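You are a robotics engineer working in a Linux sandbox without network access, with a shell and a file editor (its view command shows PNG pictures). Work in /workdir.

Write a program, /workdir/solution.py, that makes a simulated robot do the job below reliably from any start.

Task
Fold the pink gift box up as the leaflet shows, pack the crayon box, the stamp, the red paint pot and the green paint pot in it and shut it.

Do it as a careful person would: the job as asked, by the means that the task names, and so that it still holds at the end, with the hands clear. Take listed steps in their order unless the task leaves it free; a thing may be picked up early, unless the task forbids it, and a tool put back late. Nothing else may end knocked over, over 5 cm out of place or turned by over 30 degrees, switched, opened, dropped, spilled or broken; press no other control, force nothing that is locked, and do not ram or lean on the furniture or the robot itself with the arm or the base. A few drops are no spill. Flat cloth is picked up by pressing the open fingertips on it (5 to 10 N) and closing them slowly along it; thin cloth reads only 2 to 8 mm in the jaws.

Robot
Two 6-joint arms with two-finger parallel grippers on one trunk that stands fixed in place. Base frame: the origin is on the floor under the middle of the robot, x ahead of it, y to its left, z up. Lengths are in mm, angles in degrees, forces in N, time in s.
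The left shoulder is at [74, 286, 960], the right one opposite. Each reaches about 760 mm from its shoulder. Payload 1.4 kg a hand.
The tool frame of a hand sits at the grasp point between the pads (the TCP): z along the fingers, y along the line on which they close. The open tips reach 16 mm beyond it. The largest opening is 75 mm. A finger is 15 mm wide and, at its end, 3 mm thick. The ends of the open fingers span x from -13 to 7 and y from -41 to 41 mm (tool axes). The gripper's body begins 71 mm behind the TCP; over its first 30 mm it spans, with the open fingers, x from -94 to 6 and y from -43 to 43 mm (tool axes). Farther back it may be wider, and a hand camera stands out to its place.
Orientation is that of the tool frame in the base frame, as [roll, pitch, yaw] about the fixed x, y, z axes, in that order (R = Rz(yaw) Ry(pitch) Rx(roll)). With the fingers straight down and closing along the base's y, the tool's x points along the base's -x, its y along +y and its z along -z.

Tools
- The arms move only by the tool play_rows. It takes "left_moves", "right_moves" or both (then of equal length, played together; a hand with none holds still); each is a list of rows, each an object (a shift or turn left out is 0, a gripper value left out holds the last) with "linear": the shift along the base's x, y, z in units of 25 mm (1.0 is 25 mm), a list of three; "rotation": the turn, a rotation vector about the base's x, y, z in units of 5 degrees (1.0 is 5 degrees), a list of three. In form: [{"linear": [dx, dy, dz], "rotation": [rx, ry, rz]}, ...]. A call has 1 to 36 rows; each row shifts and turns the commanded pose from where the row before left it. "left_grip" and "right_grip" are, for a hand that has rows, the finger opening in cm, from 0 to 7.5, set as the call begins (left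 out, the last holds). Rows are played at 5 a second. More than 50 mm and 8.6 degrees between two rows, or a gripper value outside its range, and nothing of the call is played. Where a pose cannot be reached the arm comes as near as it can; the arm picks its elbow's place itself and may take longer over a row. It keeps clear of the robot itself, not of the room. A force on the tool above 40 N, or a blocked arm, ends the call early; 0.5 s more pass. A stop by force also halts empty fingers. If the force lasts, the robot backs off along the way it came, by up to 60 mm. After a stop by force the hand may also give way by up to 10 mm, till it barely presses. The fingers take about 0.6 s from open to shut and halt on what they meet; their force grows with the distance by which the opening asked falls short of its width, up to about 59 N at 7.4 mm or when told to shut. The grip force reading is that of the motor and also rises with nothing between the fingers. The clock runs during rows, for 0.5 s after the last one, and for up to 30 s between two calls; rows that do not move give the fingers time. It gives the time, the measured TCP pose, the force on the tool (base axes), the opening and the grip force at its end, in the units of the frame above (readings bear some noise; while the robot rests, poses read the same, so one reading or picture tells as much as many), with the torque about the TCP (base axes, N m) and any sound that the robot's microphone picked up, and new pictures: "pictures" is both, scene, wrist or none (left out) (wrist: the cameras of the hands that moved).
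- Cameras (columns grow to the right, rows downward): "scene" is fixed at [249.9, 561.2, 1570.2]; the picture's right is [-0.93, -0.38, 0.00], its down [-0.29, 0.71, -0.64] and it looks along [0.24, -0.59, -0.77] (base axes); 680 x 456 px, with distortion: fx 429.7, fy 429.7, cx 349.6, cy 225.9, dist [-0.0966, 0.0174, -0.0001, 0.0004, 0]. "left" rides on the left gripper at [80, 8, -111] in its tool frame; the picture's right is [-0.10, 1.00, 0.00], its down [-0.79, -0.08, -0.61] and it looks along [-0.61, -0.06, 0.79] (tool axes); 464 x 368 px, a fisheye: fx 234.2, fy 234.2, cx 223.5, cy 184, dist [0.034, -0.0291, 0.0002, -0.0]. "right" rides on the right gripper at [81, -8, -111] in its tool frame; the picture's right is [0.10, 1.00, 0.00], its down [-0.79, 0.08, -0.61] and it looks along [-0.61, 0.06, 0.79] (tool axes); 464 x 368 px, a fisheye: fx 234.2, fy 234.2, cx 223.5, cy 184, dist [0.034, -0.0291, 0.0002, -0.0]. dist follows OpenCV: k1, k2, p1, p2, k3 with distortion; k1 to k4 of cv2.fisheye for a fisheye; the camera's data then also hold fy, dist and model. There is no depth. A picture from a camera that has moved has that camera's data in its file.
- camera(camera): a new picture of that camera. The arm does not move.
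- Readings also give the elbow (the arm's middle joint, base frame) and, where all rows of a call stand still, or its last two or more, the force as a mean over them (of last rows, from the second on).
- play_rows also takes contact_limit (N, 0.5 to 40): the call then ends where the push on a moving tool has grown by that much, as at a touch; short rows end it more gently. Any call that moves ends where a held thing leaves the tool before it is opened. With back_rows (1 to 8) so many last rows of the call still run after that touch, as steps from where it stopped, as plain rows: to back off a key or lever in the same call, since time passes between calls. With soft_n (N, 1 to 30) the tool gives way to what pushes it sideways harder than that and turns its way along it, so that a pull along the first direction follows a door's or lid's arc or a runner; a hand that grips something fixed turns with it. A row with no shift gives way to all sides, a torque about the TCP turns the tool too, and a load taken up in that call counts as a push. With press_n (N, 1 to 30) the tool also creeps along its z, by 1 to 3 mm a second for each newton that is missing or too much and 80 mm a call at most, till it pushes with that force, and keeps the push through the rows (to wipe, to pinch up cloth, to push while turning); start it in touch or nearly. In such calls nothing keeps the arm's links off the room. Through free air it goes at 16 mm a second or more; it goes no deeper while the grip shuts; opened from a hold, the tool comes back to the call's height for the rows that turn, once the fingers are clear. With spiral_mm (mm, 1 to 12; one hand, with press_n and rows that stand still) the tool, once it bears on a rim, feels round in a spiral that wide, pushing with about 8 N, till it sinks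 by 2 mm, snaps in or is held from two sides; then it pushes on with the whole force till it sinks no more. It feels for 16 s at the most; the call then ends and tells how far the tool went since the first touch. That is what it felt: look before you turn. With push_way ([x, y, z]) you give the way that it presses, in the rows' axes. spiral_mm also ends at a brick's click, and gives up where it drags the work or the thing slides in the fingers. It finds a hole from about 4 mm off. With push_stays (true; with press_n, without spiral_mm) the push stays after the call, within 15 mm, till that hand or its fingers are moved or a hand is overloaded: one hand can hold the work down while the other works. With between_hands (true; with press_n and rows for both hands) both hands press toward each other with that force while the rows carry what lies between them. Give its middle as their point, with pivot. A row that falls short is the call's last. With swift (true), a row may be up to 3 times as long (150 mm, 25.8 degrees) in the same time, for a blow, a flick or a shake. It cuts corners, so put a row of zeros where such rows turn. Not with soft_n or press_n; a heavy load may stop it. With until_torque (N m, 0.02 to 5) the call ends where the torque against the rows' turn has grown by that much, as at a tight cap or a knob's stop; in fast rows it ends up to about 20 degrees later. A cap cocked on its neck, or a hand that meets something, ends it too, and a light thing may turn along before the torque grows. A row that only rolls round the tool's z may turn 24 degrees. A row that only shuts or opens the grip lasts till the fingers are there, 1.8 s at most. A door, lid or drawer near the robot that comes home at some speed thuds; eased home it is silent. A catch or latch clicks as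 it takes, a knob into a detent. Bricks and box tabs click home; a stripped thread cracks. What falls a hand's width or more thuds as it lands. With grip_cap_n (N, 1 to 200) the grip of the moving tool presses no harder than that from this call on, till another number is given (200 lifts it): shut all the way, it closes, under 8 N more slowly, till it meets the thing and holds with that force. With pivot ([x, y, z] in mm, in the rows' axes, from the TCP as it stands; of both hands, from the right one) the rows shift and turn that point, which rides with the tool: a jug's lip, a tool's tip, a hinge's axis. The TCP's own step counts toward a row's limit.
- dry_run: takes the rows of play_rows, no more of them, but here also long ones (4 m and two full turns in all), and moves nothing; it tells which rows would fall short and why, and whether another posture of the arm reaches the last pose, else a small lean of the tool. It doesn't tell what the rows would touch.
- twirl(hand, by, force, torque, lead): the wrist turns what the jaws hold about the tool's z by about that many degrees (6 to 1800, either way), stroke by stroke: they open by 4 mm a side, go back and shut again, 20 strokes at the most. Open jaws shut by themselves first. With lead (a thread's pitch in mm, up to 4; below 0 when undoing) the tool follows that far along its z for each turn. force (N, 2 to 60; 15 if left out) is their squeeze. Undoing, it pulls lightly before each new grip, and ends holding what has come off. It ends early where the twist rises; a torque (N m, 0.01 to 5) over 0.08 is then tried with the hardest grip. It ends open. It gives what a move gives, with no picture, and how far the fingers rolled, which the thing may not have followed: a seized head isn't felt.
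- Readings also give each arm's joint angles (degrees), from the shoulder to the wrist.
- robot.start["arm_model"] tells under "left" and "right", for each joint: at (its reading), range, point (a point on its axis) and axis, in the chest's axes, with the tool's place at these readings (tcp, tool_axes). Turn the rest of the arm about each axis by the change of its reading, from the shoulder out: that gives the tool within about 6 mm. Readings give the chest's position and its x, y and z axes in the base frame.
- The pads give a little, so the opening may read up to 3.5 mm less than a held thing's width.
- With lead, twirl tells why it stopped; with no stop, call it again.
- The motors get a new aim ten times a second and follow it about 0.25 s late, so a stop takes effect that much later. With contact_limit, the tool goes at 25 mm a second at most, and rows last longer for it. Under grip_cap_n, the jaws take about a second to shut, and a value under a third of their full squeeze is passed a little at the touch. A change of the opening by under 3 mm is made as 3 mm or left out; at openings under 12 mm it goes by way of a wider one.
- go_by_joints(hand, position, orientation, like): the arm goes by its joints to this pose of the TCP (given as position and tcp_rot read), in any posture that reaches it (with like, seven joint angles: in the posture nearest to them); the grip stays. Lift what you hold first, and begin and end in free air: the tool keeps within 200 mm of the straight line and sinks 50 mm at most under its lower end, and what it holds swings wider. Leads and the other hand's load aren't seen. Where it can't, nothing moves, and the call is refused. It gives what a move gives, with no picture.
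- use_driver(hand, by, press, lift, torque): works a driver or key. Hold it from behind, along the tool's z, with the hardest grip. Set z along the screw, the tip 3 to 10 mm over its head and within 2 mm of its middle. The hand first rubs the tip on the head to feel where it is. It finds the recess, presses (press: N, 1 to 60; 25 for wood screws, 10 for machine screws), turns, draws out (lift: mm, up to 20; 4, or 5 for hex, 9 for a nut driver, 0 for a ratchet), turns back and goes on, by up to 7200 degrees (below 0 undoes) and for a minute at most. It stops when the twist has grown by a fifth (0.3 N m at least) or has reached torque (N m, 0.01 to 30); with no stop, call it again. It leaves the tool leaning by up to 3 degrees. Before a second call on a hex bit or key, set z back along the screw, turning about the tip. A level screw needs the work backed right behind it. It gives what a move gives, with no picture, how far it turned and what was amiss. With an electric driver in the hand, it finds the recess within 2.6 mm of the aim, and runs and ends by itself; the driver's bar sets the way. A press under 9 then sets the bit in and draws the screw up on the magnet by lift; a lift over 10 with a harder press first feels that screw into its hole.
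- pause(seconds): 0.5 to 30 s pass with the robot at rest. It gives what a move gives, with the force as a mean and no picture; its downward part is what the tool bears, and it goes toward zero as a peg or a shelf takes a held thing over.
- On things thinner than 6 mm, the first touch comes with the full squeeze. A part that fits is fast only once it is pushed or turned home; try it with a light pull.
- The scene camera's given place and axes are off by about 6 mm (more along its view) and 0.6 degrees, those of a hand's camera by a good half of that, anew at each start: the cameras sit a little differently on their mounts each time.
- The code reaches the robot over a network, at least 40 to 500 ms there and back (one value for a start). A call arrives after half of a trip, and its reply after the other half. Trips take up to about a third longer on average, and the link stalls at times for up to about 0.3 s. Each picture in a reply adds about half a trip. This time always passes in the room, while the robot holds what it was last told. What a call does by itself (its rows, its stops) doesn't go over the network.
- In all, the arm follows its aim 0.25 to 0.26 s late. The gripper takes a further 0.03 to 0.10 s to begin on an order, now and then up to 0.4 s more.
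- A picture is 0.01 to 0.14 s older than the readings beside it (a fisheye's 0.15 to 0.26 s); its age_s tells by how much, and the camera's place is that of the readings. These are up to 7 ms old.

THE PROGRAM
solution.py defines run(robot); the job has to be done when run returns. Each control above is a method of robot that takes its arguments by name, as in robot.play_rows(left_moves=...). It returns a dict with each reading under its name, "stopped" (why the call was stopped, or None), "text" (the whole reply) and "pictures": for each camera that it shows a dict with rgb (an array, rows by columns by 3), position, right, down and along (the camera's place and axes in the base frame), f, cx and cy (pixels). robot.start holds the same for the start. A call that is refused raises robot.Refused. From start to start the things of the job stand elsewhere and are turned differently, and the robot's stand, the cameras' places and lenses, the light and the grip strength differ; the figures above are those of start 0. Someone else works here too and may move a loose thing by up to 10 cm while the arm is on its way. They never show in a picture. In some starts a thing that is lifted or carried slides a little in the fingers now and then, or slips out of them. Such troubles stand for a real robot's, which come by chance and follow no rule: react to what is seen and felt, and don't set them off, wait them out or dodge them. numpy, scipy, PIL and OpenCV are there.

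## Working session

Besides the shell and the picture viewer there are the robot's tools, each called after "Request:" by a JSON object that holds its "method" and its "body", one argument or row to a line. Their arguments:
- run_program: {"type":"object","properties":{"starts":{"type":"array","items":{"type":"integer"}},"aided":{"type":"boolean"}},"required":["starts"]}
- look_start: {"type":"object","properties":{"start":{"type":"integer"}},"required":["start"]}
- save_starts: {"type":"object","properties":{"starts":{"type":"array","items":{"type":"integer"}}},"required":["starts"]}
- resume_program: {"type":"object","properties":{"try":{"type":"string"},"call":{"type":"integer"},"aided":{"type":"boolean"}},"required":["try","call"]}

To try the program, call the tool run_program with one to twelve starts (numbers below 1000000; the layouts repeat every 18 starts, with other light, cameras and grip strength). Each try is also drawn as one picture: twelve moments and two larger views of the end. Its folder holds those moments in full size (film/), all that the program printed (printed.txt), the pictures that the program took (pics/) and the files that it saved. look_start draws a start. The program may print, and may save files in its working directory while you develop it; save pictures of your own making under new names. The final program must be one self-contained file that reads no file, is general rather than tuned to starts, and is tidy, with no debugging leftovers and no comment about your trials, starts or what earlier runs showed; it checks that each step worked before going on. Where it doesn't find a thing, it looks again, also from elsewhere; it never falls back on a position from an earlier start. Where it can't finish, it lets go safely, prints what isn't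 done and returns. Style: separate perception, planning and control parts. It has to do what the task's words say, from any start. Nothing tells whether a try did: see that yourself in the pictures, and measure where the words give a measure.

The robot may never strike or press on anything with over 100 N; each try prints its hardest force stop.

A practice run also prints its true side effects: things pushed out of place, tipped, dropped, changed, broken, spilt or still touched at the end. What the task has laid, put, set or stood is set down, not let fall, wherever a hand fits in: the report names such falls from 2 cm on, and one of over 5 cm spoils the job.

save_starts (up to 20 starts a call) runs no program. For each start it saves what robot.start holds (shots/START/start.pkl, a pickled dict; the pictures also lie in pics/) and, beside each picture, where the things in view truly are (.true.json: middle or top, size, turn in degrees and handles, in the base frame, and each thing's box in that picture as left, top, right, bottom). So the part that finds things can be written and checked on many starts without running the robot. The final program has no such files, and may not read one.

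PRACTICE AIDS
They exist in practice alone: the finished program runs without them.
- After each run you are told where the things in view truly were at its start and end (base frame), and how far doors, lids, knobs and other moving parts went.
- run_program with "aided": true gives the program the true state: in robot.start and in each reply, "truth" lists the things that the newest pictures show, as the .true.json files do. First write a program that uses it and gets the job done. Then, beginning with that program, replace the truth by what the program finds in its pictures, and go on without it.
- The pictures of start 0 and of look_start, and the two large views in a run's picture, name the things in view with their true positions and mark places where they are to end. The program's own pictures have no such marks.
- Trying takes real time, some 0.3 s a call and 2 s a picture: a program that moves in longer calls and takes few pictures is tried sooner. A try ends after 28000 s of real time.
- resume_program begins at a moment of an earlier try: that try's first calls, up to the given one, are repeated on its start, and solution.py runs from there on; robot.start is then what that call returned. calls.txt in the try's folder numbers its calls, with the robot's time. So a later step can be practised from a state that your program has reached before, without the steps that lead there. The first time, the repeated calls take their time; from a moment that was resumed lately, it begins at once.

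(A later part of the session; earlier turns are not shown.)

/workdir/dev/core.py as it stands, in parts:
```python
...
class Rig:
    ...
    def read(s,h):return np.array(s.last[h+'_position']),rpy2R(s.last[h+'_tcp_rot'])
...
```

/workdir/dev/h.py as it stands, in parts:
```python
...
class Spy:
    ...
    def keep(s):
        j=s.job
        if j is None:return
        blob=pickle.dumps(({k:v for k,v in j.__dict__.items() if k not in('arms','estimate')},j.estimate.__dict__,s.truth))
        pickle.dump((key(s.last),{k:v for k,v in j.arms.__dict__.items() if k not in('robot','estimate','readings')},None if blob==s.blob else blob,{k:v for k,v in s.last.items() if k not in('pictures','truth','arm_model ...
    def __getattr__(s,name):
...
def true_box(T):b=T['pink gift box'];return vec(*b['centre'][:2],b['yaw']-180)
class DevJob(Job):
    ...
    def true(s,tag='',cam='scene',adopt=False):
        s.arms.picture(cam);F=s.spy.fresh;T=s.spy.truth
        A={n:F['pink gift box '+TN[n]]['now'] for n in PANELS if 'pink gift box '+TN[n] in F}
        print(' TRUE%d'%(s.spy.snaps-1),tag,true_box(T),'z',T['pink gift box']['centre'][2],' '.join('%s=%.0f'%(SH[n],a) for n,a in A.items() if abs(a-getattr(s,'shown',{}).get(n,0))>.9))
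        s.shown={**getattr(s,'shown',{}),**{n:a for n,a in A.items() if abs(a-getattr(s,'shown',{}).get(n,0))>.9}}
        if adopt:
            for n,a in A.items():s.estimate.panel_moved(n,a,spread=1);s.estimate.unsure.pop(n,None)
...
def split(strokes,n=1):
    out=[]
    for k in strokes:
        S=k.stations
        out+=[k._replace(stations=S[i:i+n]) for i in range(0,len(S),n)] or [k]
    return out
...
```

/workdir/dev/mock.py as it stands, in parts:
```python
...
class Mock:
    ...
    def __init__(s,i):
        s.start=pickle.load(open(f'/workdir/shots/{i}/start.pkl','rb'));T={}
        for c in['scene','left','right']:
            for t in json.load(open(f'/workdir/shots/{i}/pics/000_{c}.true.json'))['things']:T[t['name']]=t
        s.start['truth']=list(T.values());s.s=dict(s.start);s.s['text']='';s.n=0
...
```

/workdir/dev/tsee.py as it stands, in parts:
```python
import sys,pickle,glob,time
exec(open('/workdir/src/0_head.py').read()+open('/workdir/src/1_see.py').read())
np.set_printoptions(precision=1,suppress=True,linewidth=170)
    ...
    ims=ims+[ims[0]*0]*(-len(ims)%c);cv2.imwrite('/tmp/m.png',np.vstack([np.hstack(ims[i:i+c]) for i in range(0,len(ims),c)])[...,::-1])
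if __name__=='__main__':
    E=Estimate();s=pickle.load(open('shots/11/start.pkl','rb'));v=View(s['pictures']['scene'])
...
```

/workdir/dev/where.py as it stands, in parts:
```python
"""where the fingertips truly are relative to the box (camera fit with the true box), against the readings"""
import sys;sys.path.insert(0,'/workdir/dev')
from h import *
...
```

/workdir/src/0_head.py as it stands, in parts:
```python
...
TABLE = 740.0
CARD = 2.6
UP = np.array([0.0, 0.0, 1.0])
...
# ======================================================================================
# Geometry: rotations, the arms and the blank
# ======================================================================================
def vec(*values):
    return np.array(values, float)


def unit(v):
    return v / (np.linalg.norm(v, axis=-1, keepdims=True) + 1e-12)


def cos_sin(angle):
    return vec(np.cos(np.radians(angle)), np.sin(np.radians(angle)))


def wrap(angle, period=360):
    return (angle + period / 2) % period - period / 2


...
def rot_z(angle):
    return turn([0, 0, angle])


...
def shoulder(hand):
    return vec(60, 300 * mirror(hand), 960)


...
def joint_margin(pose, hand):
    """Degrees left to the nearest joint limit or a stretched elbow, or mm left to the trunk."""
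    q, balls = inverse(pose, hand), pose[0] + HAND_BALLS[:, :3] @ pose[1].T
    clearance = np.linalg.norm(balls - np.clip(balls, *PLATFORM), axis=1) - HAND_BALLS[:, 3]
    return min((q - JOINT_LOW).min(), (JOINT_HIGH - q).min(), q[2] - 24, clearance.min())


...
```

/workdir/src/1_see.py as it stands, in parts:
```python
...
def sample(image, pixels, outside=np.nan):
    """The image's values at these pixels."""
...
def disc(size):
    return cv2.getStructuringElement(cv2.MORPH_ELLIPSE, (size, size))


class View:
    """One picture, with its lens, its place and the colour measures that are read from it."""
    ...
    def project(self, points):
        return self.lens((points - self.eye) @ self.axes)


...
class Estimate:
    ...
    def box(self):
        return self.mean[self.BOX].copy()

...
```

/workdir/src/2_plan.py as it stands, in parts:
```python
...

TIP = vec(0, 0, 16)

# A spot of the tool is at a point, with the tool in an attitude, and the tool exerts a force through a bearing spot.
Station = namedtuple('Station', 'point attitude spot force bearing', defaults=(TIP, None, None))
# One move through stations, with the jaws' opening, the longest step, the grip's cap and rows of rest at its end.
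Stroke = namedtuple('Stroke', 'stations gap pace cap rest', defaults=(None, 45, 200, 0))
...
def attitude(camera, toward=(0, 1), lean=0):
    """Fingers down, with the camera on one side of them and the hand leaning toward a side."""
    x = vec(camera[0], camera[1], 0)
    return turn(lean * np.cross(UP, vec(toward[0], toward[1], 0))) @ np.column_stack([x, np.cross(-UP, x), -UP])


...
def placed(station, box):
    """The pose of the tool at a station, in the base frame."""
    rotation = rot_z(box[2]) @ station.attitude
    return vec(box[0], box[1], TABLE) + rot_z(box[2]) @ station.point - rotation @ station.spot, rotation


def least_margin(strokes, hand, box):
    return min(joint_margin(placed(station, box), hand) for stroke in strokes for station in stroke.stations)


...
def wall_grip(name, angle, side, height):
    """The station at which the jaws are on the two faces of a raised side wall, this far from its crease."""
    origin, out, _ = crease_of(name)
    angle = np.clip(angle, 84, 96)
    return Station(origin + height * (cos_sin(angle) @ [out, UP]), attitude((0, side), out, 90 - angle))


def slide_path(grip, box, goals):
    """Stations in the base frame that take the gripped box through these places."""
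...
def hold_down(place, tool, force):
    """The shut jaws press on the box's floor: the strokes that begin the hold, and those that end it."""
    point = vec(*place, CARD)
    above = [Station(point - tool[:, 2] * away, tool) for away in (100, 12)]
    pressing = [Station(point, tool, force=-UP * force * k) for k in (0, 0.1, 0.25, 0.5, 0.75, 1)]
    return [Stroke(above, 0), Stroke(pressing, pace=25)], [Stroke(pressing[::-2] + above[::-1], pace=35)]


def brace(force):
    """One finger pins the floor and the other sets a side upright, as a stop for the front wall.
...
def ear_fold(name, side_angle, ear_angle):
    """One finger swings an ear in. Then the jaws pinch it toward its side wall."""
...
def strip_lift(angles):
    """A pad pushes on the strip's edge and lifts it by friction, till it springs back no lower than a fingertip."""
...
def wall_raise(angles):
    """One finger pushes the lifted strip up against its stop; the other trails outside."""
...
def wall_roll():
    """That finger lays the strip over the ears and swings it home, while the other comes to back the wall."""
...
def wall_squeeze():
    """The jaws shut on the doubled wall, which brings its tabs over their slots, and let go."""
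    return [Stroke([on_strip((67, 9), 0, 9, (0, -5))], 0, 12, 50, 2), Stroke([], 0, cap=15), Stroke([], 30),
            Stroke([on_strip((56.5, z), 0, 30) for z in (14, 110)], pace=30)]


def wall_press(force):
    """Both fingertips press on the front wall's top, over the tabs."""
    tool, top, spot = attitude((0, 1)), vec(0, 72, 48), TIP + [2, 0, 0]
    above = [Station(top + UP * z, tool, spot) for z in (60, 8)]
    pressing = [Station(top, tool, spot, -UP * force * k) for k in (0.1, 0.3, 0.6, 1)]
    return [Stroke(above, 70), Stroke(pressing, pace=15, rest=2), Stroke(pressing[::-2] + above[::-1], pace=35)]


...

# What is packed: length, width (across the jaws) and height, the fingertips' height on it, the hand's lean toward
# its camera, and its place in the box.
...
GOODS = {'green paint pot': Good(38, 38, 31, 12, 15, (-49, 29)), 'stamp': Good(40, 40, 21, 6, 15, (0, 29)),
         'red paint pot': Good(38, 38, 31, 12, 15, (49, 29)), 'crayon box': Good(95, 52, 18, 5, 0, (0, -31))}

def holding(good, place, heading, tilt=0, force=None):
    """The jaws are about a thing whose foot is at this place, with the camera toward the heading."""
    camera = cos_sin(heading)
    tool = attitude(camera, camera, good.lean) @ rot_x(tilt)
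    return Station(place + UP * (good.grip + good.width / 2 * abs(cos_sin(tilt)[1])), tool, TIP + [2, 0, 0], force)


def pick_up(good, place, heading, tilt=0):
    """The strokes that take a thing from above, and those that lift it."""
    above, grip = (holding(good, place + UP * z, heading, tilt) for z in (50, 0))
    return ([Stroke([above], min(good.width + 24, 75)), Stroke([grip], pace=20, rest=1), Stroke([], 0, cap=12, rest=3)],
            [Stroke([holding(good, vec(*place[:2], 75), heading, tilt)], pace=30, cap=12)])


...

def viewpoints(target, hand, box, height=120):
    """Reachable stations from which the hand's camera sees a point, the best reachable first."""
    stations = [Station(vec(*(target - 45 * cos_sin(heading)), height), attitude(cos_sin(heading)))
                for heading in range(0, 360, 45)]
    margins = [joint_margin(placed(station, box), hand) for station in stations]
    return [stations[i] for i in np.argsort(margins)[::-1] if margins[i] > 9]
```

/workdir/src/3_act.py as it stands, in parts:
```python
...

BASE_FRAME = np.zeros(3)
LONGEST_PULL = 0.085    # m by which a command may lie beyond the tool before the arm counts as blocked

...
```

View /tmp/m.png

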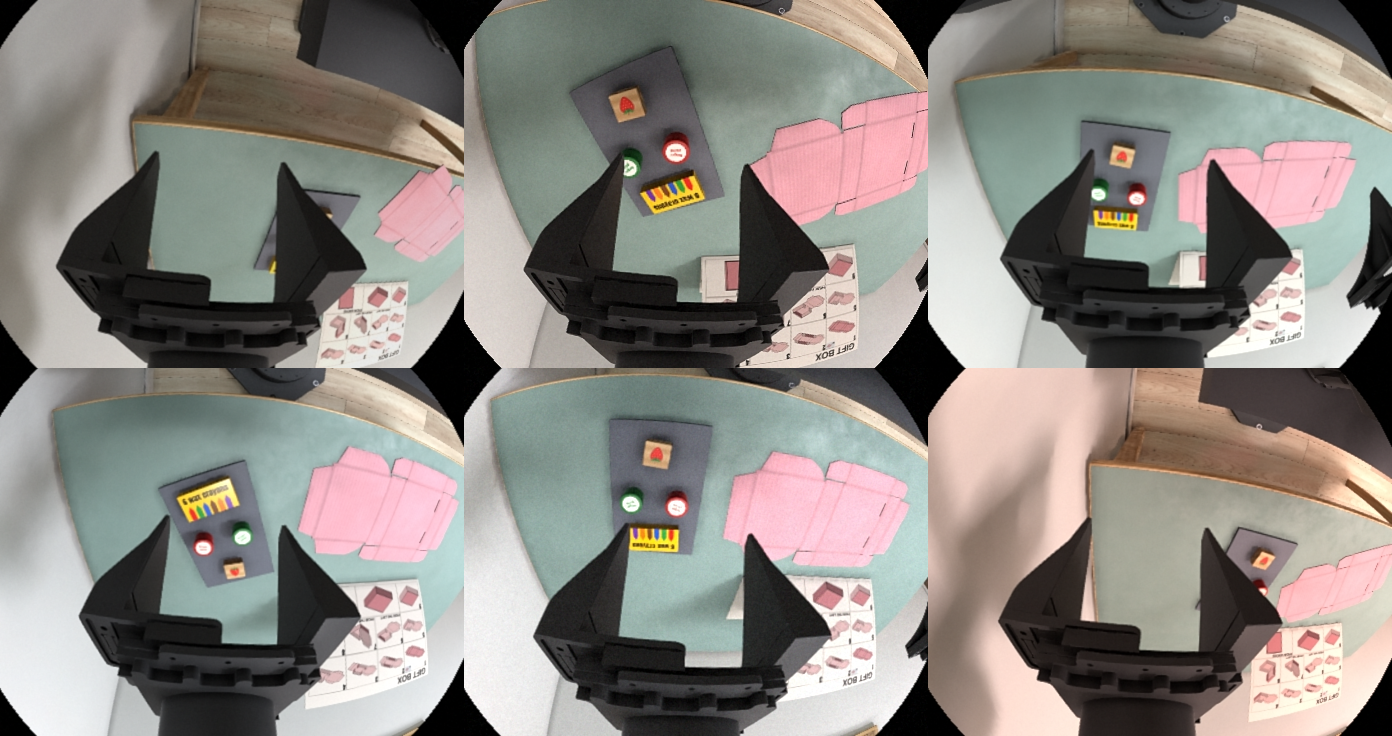

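```bash
cd /workdir; cat >> src/1_see.py <<'E'


def plan_view(view, image, xs, ys, height, outside=0):
    """The image as it lies on a level plane this far above the table, with rows along x and columns along y."""
    x, y = np.meshgrid(xs, ys, indexing='ij')
    return sample(image, view.project(np.stack([x, y, np.full(x.shape, TABLE + height)], -1)), outside)


def table_edge(scene):
    """The x of the table's near edge: where the top's colour begins."""
    xs = np.arange(150, 520, 3.0)
    colours = np.log(plan_view(scene, scene.rgb, xs, np.arange(-100, 700, 5.0), 0) + 8)
    top = np.median(colours[xs > 340, -40:], axis=(0, 1))
    shade = (colours - top).mean(-1)
    alike = (np.linalg.norm(colours - top - shade[..., None], axis=-1) < 0.06) & (abs(shade) < 0.6)
    share = cv2.morphologyEx(alike.astype(np.uint8), cv2.MORPH_OPEN, disc(5)).mean(1)
    return xs[np.argmax(share > 0.05)]
E
cat > dev/tlay.py <<'E'
import sys;sys.path.insert(0,'/workdir/dev')
from h import *
import json
def load(i):
    s=pickle.load(open(f'/workdir/shots/{i}/start.pkl','rb'));T={}
    for c in['scene','left','right']:
        for t in json.load(open(f'/workdir/shots/{i}/pics/000_{c}.true.json'))['things']:T[t['name']]=t
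    return s,T
if __name__=='__main__':
  ims=[]
  for i in range(18):
    s,T=load(i);v=View(s['pictures']['scene']);xe=table_edge(v);b=T.get('goods board');tb=true_box(T);tb[2]=wrap(tb[2])
    C=np.array([rot_z(b['yaw'])@vec(sx*b['size'][0]/2,sy*b['size'][1]/2,0)+b['centre'] for sx,sy in((1,1),(1,-1),(-1,-1),(-1,1))])
    print(i,'edge',xe,'box',tb,'board top corners',C[np.argsort(-C[:,1])[:2],:2].round().tolist(),'crayon',T['crayon box']['centre'][:2],T['crayon box']['yaw'])
    xs=np.arange(100,850,3.);ys=np.arange(-450,750,3.);im=np.ascontiguousarray(plan_view(v,v.rgb,xs,ys,0)[...,::-1].astype(np.uint8));im[int((xe-100)/3),::3]=(0,0,255)
    cv2.putText(im,str(i),(2,16),0,.6,(0,255,255),2);ims.append(im[::-1,::-1])
  cv2.imwrite('/tmp/m.png',np.vstack([np.hstack((ims+[ims[0]*0]*2)[i:i+4]) for i in range(0,20,4)]))
E
timeout 100 python3 dev/tlay.py
```

```text
Traceback (most recent call last):
  File "/workdir/dev/tlay.py", line 13, in <module>
    C=np.array([rot_z(b['yaw'])@vec(sx*b['size'][0]/2,sy*b['size'][1]/2,0)+b['centre'] for sx,sy in((1,1),(1,-1),(-1,-1),(-1,1))])
                      ~^^^^^^^
TypeError: 'NoneType' object is not subscriptable
```

View /tmp/m.png

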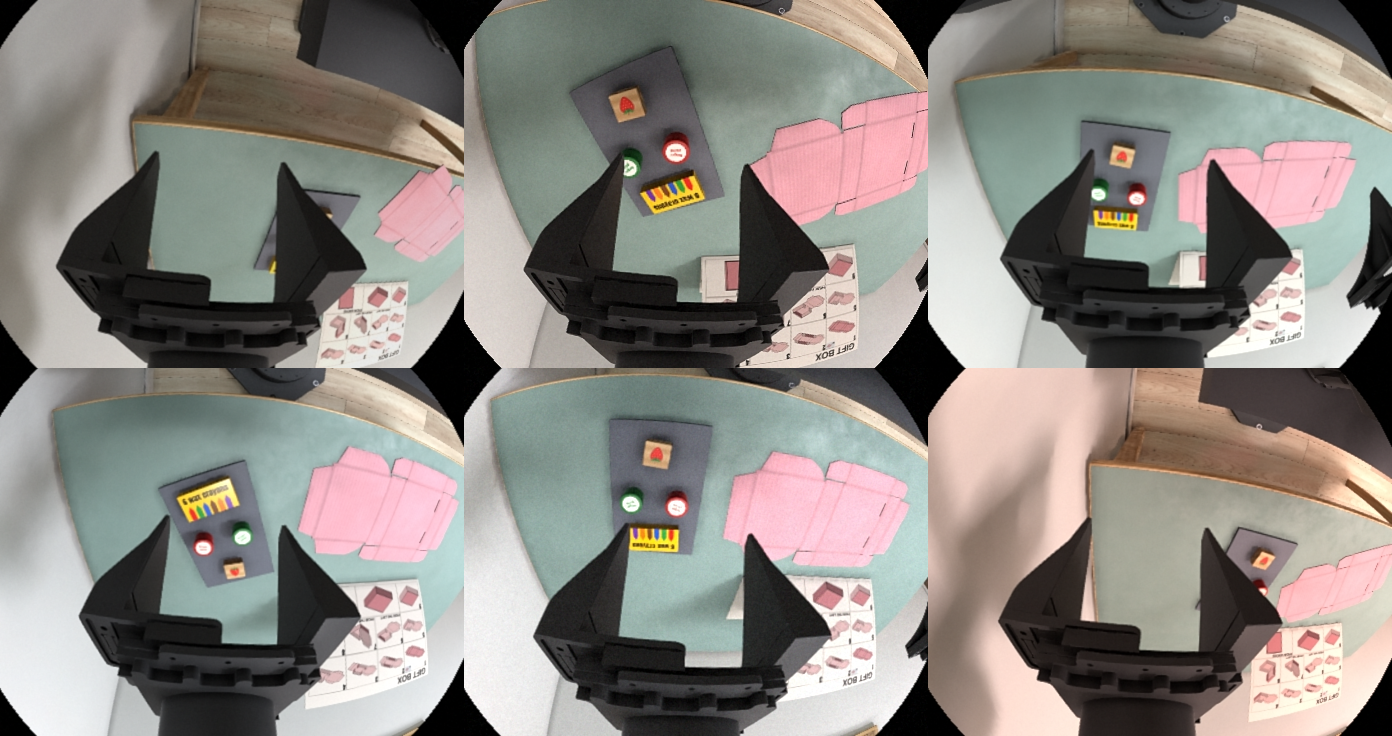

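```bash
cd /workdir; python3 - <<'E'
s=open('dev/tlay.py').read()
a=s.index("    C=np.array(");b=s.index("    print(i,")
s=s[:a]+"    p,q=(vec(*T[n]['centre']) for n in('stamp','crayon box'));u=unit((q-p)*[1,1,0]);C=np.array([p+.485*(q-p)+sx*130*u+sy*80*np.cross(UP,u) for sx in(1,-1) for sy in(1,-1)])\n"+s[b:]
open('dev/tlay.py','w').write(s)
E
timeout 100 python3 dev/tlay.py
```

```text
0 edge 150.0 box [468. 160. -21.] board top corners [[378.0, -222.0], [638.0, -223.0]] crayon [592.0, -303.0] -87.0
1 edge 228.0 box [430. 256. -19.] board top corners [[558.0, -92.0], [299.0, -119.0]] crayon [521.0, -176.0] -81.0
2 edge 246.0 box [439. 268.  28.] board top corners [[324.0, -105.0], [577.0, -162.0]] crayon [516.0, -230.0] -100.0
3 edge 246.0 box [393. 248.  27.] board top corners [[536.0, -73.0], [305.0, -193.0]] crayon [533.0, -165.0] -59.0
4 edge 255.0 box [477. 191.  24.] board top corners [[592.0, -181.0], [332.0, -186.0]] crayon [548.0, -262.0] -86.0
5 edge 150.0 box [498. 237.   9.] board top corners [[390.0, -99.0], [649.0, -120.0]] crayon [598.0, -196.0] -92.0
6 edge 150.0 box [399. 164.  32.] board top corners [[600.0, -154.0], [342.0, -185.0]] crayon [396.0, -259.0] 100.0
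7 edge 150.0 box [362. 237. -13.] board top corners [[530.0, -132.0], [270.0, -136.0]] crayon [486.0, -213.0] -86.0
8 edge 255.0 box [414. 241.  -1.] board top corners [[585.0, -89.0], [343.0, -184.0]] crayon [414.0, -242.0] 114.0
9 edge 150.0 box [484. 127.  -8.] board top corners [[296.0, -216.0], [556.0, -224.0]] crayon [339.0, -297.0] 91.0
10 edge 192.0 box [440. 271.  19.] board top corners [[324.0, -50.0], [576.0, -115.0]] crayon [512.0, -181.0] -102.0
11 edge 210.0 box [401. 124.   1.] board top corners [[262.0, -228.0], [522.0, -234.0]] crayon [475.0, -313.0] -88.0
12 edge 150.0 box [440. 128. -34.] board top corners [[616.0, -145.0], [356.0, -145.0]] crayon [571.0, -225.0] -87.0
13 edge 150.0 box [461. 213.  -5.] board top corners [[635.0, -108.0], [378.0, -146.0]] crayon [602.0, -194.0] -79.0
14 edge 303.0 box [497. 198.  20.] board top corners [[394.0, -139.0], [652.0, -167.0]] crayon [599.0, -242.0] -93.0
15 edge 282.0 box [438. 107. -22.] board top corners [[657.0, -205.0], [398.0, -230.0]] crayon [620.0, -289.0] -82.0
16 edge 150.0 box [441. 211. -26.] board top corners [[601.0, -149.0], [341.0, -165.0]] crayon [561.0, -232.0] -84.0
17 edge 189.0 box [356. 318.   0.] board top corners [[247.0, -61.0], [507.0, -65.0]] crayon [461.0, -144.0] -88.0
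```

View /tmp/m.png

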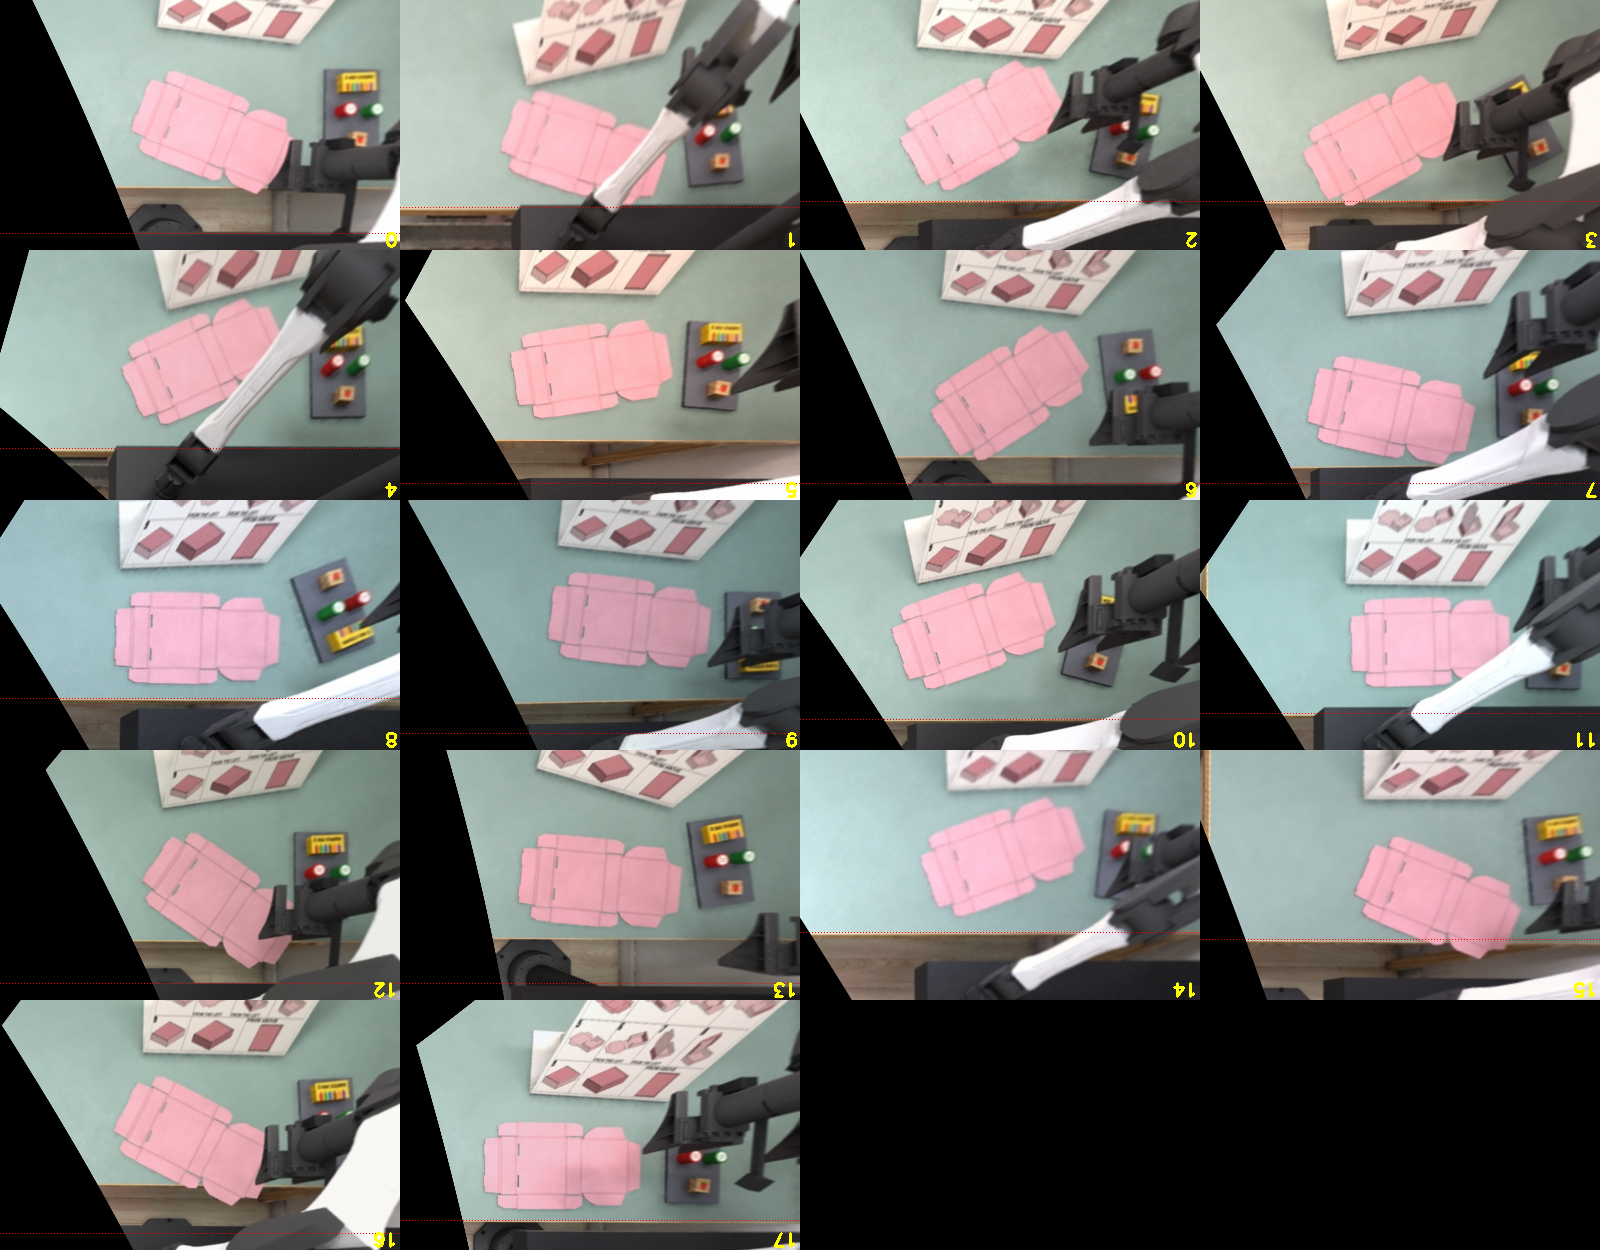

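```bash
cd /workdir; python3 - <<'E'
s=open('src/1_see.py').read()
a=s.index("def table_edge")
s=s[:a]+'''def table_edge(scene):
    """The x of the table's near edge: where the top's colour begins."""
    xs, ys = np.arange(150, 560, 3.0), np.arange(-100, 600, 5.0)
    colours = np.log(plan_view(scene, scene.rgb, xs, ys, 0) + 8)
    top = np.median(colours[(plan_view(scene, scene.magenta, xs, ys, 0) < -8) & (xs[:, None] > 340)], 0)
    shade = (colours - top).mean(-1)
    alike = (np.linalg.norm(colours - top - shade[..., None], axis=-1) < 0.06) & (abs(shade) < 0.5)
    share = cv2.morphologyEx(alike.astype(np.uint8), cv2.MORPH_OPEN, disc(5)).mean(1)
    return xs[np.argmax(share > 0.05)]
'''
open('src/1_see.py','w').write(s)
E
timeout 100 python3 dev/tlay.py | cut -c1-16 | tr '\n' ' '; cat > /tmp/a.py <<'E'
import sys;sys.path.insert(0,'/workdir/dev')
from tlay import *
Z={n:0 for n in PANELS}
for b in((345,122),(345,140),(365,140),(365,122)):
    B=vec(*b,-180);print(b,[round(least_margin(P,'right',B)) for P in(ear_fold('front ear-',78,0),ear_fold('front ear+',78,0),strip_lift(Z),wall_raise({**Z,'front':30}),wall_roll(),wall_squeeze()[::3],wall_press(22))],[round(least_margin([k],'right',B)) for k in ear_fold('front ear-',78,0)],'left',[round(least_margin(P,'left',B)) for P in(brace(30)[0],hold_down((0,-30),attitude((1,0),(0,-1),25),30)[0])])
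for x in(385,420,445):
    g=[wall_grip('side-',78,s,17) for s in(-1,1)];p=max(345,x-40)
    G=[vec(*a) for a in[(x-10,380,-20),(p,350,-55),(p,300,-125),(x,200,-170),(x,135,-180)]]
    print(x,[round(least_margin([Stroke(slide_path(k,vec(x,380,0),G))],'left',BASE_FRAME)) for k in g],[round(joint_margin(placed(wall_grip('side-',78,s,90),G[-1]),'left')) for s in(-1,1)])
for i in range(18):
    s,T=load(i);t=T['crayon box'];c=vec(*t['centre'][:2],8);g=GOODS['crayon box']
    print(i,s['left_position'],s['right_position'],[[round(least_margin([k for k in sum(pick_up(g,c,t['yaw']+h,tl),[]) if k.stations],'right',BASE_FRAME)) for tl in(-16,-8,0,8,16)] for h in(0,180)])
E
python3 /tmp/a.py
```

```text
0 edge 291.0 box 1 edge 231.0 box 2 edge 246.0 box 3 edge 246.0 box 4 edge 255.0 box 5 edge 282.0 box 6 edge 234.0 box 7 edge 201.0 box 8 edge 255.0 box 9 edge 246.0 box 10 edge 192.0 bo 11 edge 210.0 bo 12 edge 282.0 bo 13 edge 288.0 bo 14 edge 306.0 bo 15 edge 279.0 bo 16 edge 300.0 bo 17 edge 189.0 bo (345, 122) [39, 3, 35, 59, 33, 16, 14] [39, 52, 54, 52, 49, 46, 50, 42] left [34, 46]
(345, 140) [38, 3, 34, 60, 29, 12, 8] [38, 48, 50, 47, 43, 40, 45, 41] left [33, 45]
(365, 140) [31, 23, 31, 57, 25, 7, -2] [31, 40, 42, 39, 35, 31, 37, 37] left [38, 43]
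(365, 122) [35, 23, 32, 56, 29, 12, 9] [35, 44, 47, 45, 41, 38, 43, 39] left [39, 44]
385 [25, -58] [10, 13]
420 [14, -62] [-10, 9]
445 [-10, -60] [-10, -10]
0 [271.7, 41.6, 952.6] [223.0, -503.4, 951.3] [[-15, -10, -10, 25, 30], [37, 22, -10, -10, -15]]
1 [255.4, 97.3, 1011.6] [306.4, -133.8, 1010.8] [[-16, -3, 20, 35, 40], [27, 27, 23, 3, -16]]
2 [355.5, 170.4, 952.4] [354.1, -174.2, 952.3] [[-15, 3, 22, 36, 48], [14, 14, 15, 12, -8]]
3 [309.9, 124.5, 953.1] [360.1, -163.6, 952.3] [[-16, -1, 18, 18, 17], [45, 30, 13, -10, -15]]
4 [261.7, 83.1, 1011.5] [236.6, -491.2, 1010.2] [[-16, -10, 18, 34, 34], [33, 33, 18, -10, -16]]
5 [308.1, 127.7, 1011.2] [300.8, -144.7, 1010.9] [[-14, -10, -10, -10, 29], [19, 20, -10, -10, -15]]
6 [266.1, 65.4, 1011.2] [233.3, -495.3, 1009.9] [[40, 39, 39, 30, 18], [19, 30, 33, 33, 33]]
7 [309.2, 129.1, 1011.2] [241.8, -125.9, 1033.8] [[-5, 14, 29, 42, 43], [26, 26, 27, 16, -1]]
8 [264.6, 73.9, 1010.4] [325.1, -223.1, 1011.3] [[50, 49, 39, 27, 15], [17, 21, 21, 20, 20]]
9 [267.0, 64.3, 1011.2] [315.3, -237.7, 1010.9] [[27, 35, 38, 36, 26], [26, 36, 37, 35, 26]]
10 [289.7, 165.5, 1011.2] [261.7, -79.8, 1010.7] [[-14, -3, 19, 32, 45], [5, 5, 7, 8, -6]]
11 [272.0, 36.9, 1011.9] [290.7, -266.1, 1011.1] [[5, 19, 31, 31, 31], [39, 39, 33, 19, 3]]
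12 [268.9, 56.4, 953.0] [334.3, -213.2, 994.0] [[-15, -10, -7, 27, 39], [28, 28, 9, -10, -16]]
13 [265.9, 68.2, 1011.6] [286.4, -176.9, 1010.9] [[-15, -10, -10, 4, 33], [33, 4, -10, -10, -15]]
14 [267.2, 55.4, 1011.6] [246.4, -482.4, 1009.6] [[-15, -10, -10, 7, 35], [23, 23, -10, -10, -15]]
15 [269.2, 40.3, 953.2] [218.0, -509.6, 951.3] [[-15, -10, -10, -1, 26], [25, -10, -10, -10, -14]]
16 [256.1, 91.4, 1000.5] [243.9, -484.1, 951.5] [[-16, -10, 12, 31, 35], [32, 31, 13, -10, -16]]
17 [346.6, 188.8, 951.8] [326.6, -71.8, 952.1] [[-4, 14, 28, 40, 52], [13, 14, 15, 16, 4]]
```

```bash
cd /workdir; cat > /tmp/a.py <<'E'
import sys;sys.path.insert(0,'/workdir/dev')
from tlay import *
rows=[]
for n,g in GOODS.items():
    ims=[]
    for i in (3,8,11,7,9,17,1):
        s,T=load(i);v=View(s['pictures']['right']);c=T[n]['centre'];r=np.arange(-65,65,.65)
        ims.append(plan_view(v,v.rgb,c[0]+r,c[1]+r,8+g.height)[...,::-1].astype(np.uint8))
    rows.append(np.hstack(ims))
cv2.imwrite('/tmp/m.png',np.vstack(rows))
E
python3 /tmp/a.py
```

```text
(no output)
```

View /tmp/m.png

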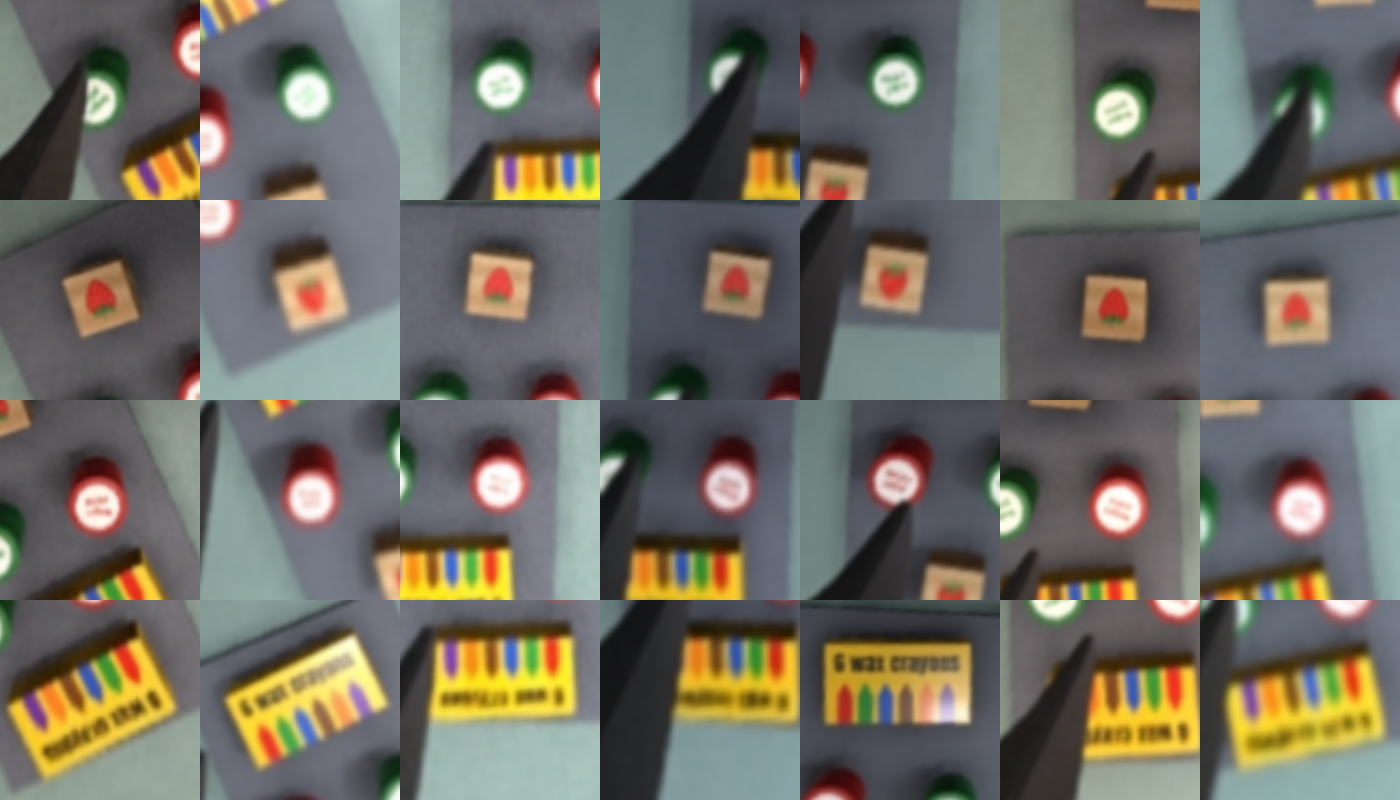

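```bash
cd /workdir; python3 - <<'E'
s=open('src/2_plan.py').read()
a=s.index("# What is packed");b=s.index("def viewpoints")
s=s[:a]+'''def holding(good, place, heading, force=None):
    """The jaws are about a thing whose foot is at this place, with the camera toward the heading."""
    camera = cos_sin(heading)
    return Station(place + UP * good.grip, attitude(camera, camera, good.lean), TIP + [2, 0, 0], force)


def pick_up(good, place, heading):
    """The strokes that take a thing from above and lift it."""
    above, grip, lifted = (holding(good, place + UP * z, heading) for z in (50, 0, 62 - place[2]))
    return [Stroke([above], min(good.width + 24, 75), rest=1), Stroke([grip], pace=20, rest=1),
            Stroke([], 0, cap=SQUEEZE, rest=3), Stroke([lifted], pace=30, cap=SQUEEZE)]


def best_heading(good, place, yaw, others):
    """The heading from which the right hand can take a thing with its fingers clear of the others, or None."""
    def merit(heading):
        fingers = place[:2] + np.outer([-1, 1], cos_sin(heading + 90)) * (good.width / 2 + 14)
        room = min([np.linalg.norm(fingers - other[:2], axis=1).min() for other in others] + [42])
        return room + margins[heading] / 8 - abs(wrap(heading - 180)) / 45

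    margins = {heading: least_margin(pick_up(good, place, heading), 'right', BASE_FRAME)
               for heading in np.arange(0, 360, good.period or 30) + yaw}
    return max([heading for heading in margins if margins[heading] > 7], key=merit, default=None)


def draw_nearer(good, place, yaw):
    """Both fingertips go behind a thing that lies too far off, and draw it toward the right shoulder."""
    away = unit((place - shoulder('right'))[:2])
    offs = np.arange(4) * 90 + yaw - np.degrees(np.arctan2(away[1], away[0]))
    face = np.argmin(abs(wrap(offs)))
    if good.period:
        away = cos_sin(90 * face + yaw)
    depth, breadth = (good.width, good.length) if face % 2 else (good.length, good.width)
    tool = attitude(-away, -away, 25)

    def behind(distance, z):
        return Station(place + [*(away * (depth / 2 + distance)), z], tool, TIP + [7, 0, 0])

    return [Stroke([behind(24, 55)], breadth / 2), Stroke([behind(24, 7)], pace=20, rest=1),
            Stroke([behind(-50, 7)], pace=15, rest=1), Stroke([behind(-30, 9), behind(-30, 60)], pace=30)]


def put_down(good):
    """The strokes that set a held thing at its place in the box, and those that leave it there."""
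    def over(z, force=None):
        return holding(good, vec(*good.place, CARD + z), 0, force)

    return ([Stroke([over(62)], pace=35, cap=SQUEEZE),
             Stroke([over(12), over(0, -2.5 * UP)], pace=18, cap=SQUEEZE, rest=1)],
            [Stroke([over(0)], good.width + 9, rest=1), Stroke([over(35), over(70)], pace=30, rest=1)])


'''+s[b:]
s=s.replace("TIP = vec(0, 0, 16)\n","TIP = vec(0, 0, 16)\nBASE_FRAME = np.zeros(3)\nSQUEEZE = 12\n")
s=s.replace("above = [Station(top + UP * z, tool, spot) for z in (60, 8)]","above = [Station(top + UP * z, tool, spot) for z in (35, 8)]")
open('src/2_plan.py','w').write(s)
s=open('src/3_act.py').read().replace("BASE_FRAME = np.zeros(3)\n","");open('src/3_act.py','w').write(s)
s=open('src/0_head.py').read()
s+='''
# What is packed, in this order: its size, the turn after which it looks the same (0 if round), the colours of its
# top's rim and middle, the fingertips' height on it, the hand's lean toward its camera and its place in the box.
Good = namedtuple('Good', 'length width height period rim middle grip lean place')
GOODS = {'green paint pot': Good(38, 38, 31, 0, 'green', 'white', 12, 15, (-49, 27)),
         'stamp': Good(40, 40, 21, 90, 'wood', 'red', 6, 15, (0, 27)),
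         'red paint pot': Good(38, 38, 31, 0, 'red', 'white', 12, 15, (49, 27)),
         'crayon box': Good(95, 52, 18, 180, 'yellow', 'yellow', 5, 0, (0, -33))}
BOARD = 8.0
'''
s=s.replace("geometry: rotations, the arms and the blank","geometry").replace("Geometry: rotations, the arms and the blank","Geometry: rotations, the arms, the blank and the goods")
open('src/0_head.py','w').write(s)
E
cat >> src/1_see.py <<'E'


# Hue and how far it may be off, least and most saturation.
COLOURS = {'red': (0, 16, 0.5, 1), 'green': (130, 42, 0.36, 1), 'yellow': (51, 14, 0.42, 1),
           'wood': (28, 19, 0.17, 0.64), 'white': (0, 180, 0, 0.3)}


def coloured(view, name):
    """For each pixel, how surely it shows this colour on a face that is turned up to the light."""
    hue, saturation, value = cv2.split(cv2.cvtColor(view.rgb, cv2.COLOR_RGB2HSV))
    middle, off, least, most = COLOURS[name]
    lit = {'green': 0.2, 'red': 0.4}.get(name, 0.6) * np.percentile(value, 90)
    return ((abs(wrap(hue - middle)) <= off) & (saturation >= least) & (saturation <= most)) * np.minimum(
        value / lit, 1).astype(np.float32) ** 2


def find_good(view, good, near, reach):
    """The foot and the yaw of a thing within reach of a place and at its level, or None."""
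    step = 1.5 if reach < 100 else 2.5
    half = int((good.length / 2 + 20) / step)
    grid = np.arange(-half - int(reach / step), half + int(reach / step) + 1) * step
    rim, middle = (plan_view(view, coloured(view, name), near[0] + grid, near[1] + grid, near[2] + good.height)
                   for name in (good.rim, good.middle))
    x, y = np.mgrid[-half:half + 1, -half:half + 1] * step

    def share(image, zone):
        return cv2.matchTemplate(image, (zone / zone.sum()).astype(np.float32), cv2.TM_CCORR)

    best = (0.95, None)
    for yaw in range(0, good.period or 1, 3 if reach < 100 else 10):
        along, across = (abs(x * axis[0] + y * axis[1]) for axis in (cos_sin(yaw), cos_sin(yaw + 90)))
        depth = np.minimum(good.length / 2 - along, good.width / 2 - across)
        band, core = 6, 13
        if not good.period:
            depth, band, core = good.width / 2 - np.hypot(x, y), 4, 4.5
        on_rim, in_middle = share(rim, (depth >= 0) & (depth < band)), share(middle, depth >= core)
        score = (on_rim + in_middle - 0.6 * share(rim, (depth < 0) & (depth > -6))) * (np.minimum(on_rim, in_middle) > 0.3)
        if score.max() > best[0]:
            i, j = np.unravel_index(score.argmax(), score.shape)
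            best = (score.max(), (near + [grid[i + half], grid[j + half], 0], yaw))
    find_good.score = best[0]
    return best[1]


def on_table(view, good, place):
    """Whether the table's green, and not the board or the card, lies all round a thing."""
    ring = np.array([[*(place[:2] + (good.length / 2 + 8) * cos_sin(a)), TABLE] for a in range(0, 360, 10)])
    green = sample(view.magenta / (view.value + 20), view.project(ring))
    return (green < -0.06).sum() > 0.8 * np.isfinite(green).sum()
E
cat > dev/tgood.py <<'E'
import sys;sys.path.insert(0,'/workdir/dev')
from tlay import *
for i in sorted(int(d.split('/')[-1]) for d in glob.glob('/workdir/shots/*')):
    s,T=load(i)
    for cam in sys.argv[1:]:
        v=View(s['pictures'][cam]);o=''
        for n,g in GOODS.items():
            t=T[n];r=find_good(v,g,vec(440,-200,8),330)
            if r is not None:r=find_good(v,g,r[0],20)
            o+=' | %-27s'%('-' if r is None else '%4.0f %4.0f %3.0f s%.2f %s'%(*(r[0][:2]-t['centre'][:2]),wrap(r[1]-t['yaw'],g.period or 1),find_good.score,'T' if on_table(v,g,r[0]) else ''))
        print('%3d'%i,cam[0],o)
E
time timeout 300 python3 dev/tgood.py right scene
```

```text
  0 r  | -                           | -                           | -                           | -                          
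  0 s  |   -2    5   0 s1.10         |   -4    0   3 s1.54         |   -2    2   0 s0.98         |    1   18   3 s1.37        
  1 r  | -                           |    6   -2   0 s1.80         |    3    1   0 s1.12         |    9    2   3 s1.37        
  1 s  |  -19    6   0 s1.06         |  -17    0   0 s1.46         | -                           | -                          
  2 r  |    0   -1   0 s1.28 T       |    2   -2   1 s1.72         |   -2   -2   0 s1.25         |   -1    0   1 s0.99        
  2 s  |   10   -8   0 s1.11 T       |    9  -11  -5 s1.42         | -                           | -                          
  3 r  |   -2   -3   0 s1.02 T       |   -2    0  -4 s1.76         |    3   -2   0 s1.50         |    7   -5  -4 s1.30        
  3 s  | -                           |   10   -3   2 s1.51         | -                           | -                          
  4 r  | -                           |  -16   -8   2 s1.66         | -                           | -                          
  4 s  |    6   10   0 s1.09         |    6    4   2 s1.54         |    8    6   0 s1.04         | -                          
  5 r  |    4    3   0 s1.13         |    2    2  -1 s1.73         |    2    2   0 s1.14         |   10    2  -1 s1.34        
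  5 s  |  -17   13   0 s1.10         |  -16    7  -1 s1.52         |  -16   11   0 s1.11         |  -17   32   2 s1.29        
  6 r  | -                           | -                           | -                           |   -4   -4  -1 s1.37        
  6 s  |  -10   14   0 s1.10         |   -8   10  -4 s1.54         | -                           | -                          
  7 r  | -                           |  -11   24  -7 s1.78         |  -10   18   0 s1.14         |  -12   18  -7 s1.14        
  7 s  |   18   -2   0 s1.10         |   16   -5   2 s1.33         |   17   -2   0 s1.04         | -                          
  8 r  |   -6    4   0 s1.19         |   -3    7   3 s1.64         |   -2    6   0 s1.17         |   -2    2   3 s1.14        
  8 s  |   17  -28   0 s1.16         |   24  -33 -18 s1.49         |   18  -31   0 s1.05         |    1   -3  -3 s1.43        
  9 r  |  -13   -3   0 s1.33         |  -12   -4   5 s1.70         |  -14   -2   0 s1.36         |  -12   -3  -1 s1.16        
  9 s  | -                           |   18   -0  11 s0.99         | -                           | -                          
 10 r  | -                           |    1  -10   0 s1.75         |   -2   -8   0 s1.16         | -                          
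 10 s  | -                           |   -0   22   0 s1.65         | -                           | -                          
 11 r  |  -12    0   0 s1.24         |  -10   -1   4 s1.81         |  -12   -1   0 s1.22         |  -14    2   1 s1.34        
 11 s  | -                           |   18    2  -5 s1.47         | -                           | -                          
 12 r  |   31    6   0 s1.19         |   25    5   6 s1.74         |   28    8   0 s1.15         |   52   12   3 s1.40        
 12 s  |  -18   18   0 s1.16         | -                           |  -16   14   0 s1.11         |  -14   15   0 s1.27        
 13 r  |   16    8   0 s1.17         |   16   12  -2 s1.74         |   24   10   0 s1.11         |   38    8  -5 s1.39        
 13 s  |   -7    2   0 s1.13         |   -8   -2   1 s1.63         |   -6    0   0 s1.09         |   -6   21   4 s1.35        
 14 r  | -                           |    0   -8   9 s1.62         | -                           | -                          
 14 s  | -                           | -                           | -                           |   18   27  18 s1.27        
 15 r  | -                           | -                           | -                           | -                          
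 15 s  |  -20   -8   0 s1.07         | -                           | -                           |  -20   16   7 s1.40        
 16 r  | -                           |    2  -24   6 s1.74         | -                           | -                          
 16 s  | -                           | -                           | -                           |    2   24   3 s1.29        
 17 r  |    6   12   0 s1.36 T       |    4   10   4 s1.80         |    5   11   0 s1.52         |   12   18   4 s1.13        
 17 s  |  -10   24   0 s1.12         |  -10   21   4 s1.57         |   -9   20   0 s1.05         | -                          
real	0m10.934s
user	0m10.619s
sys	0m0.394s
```

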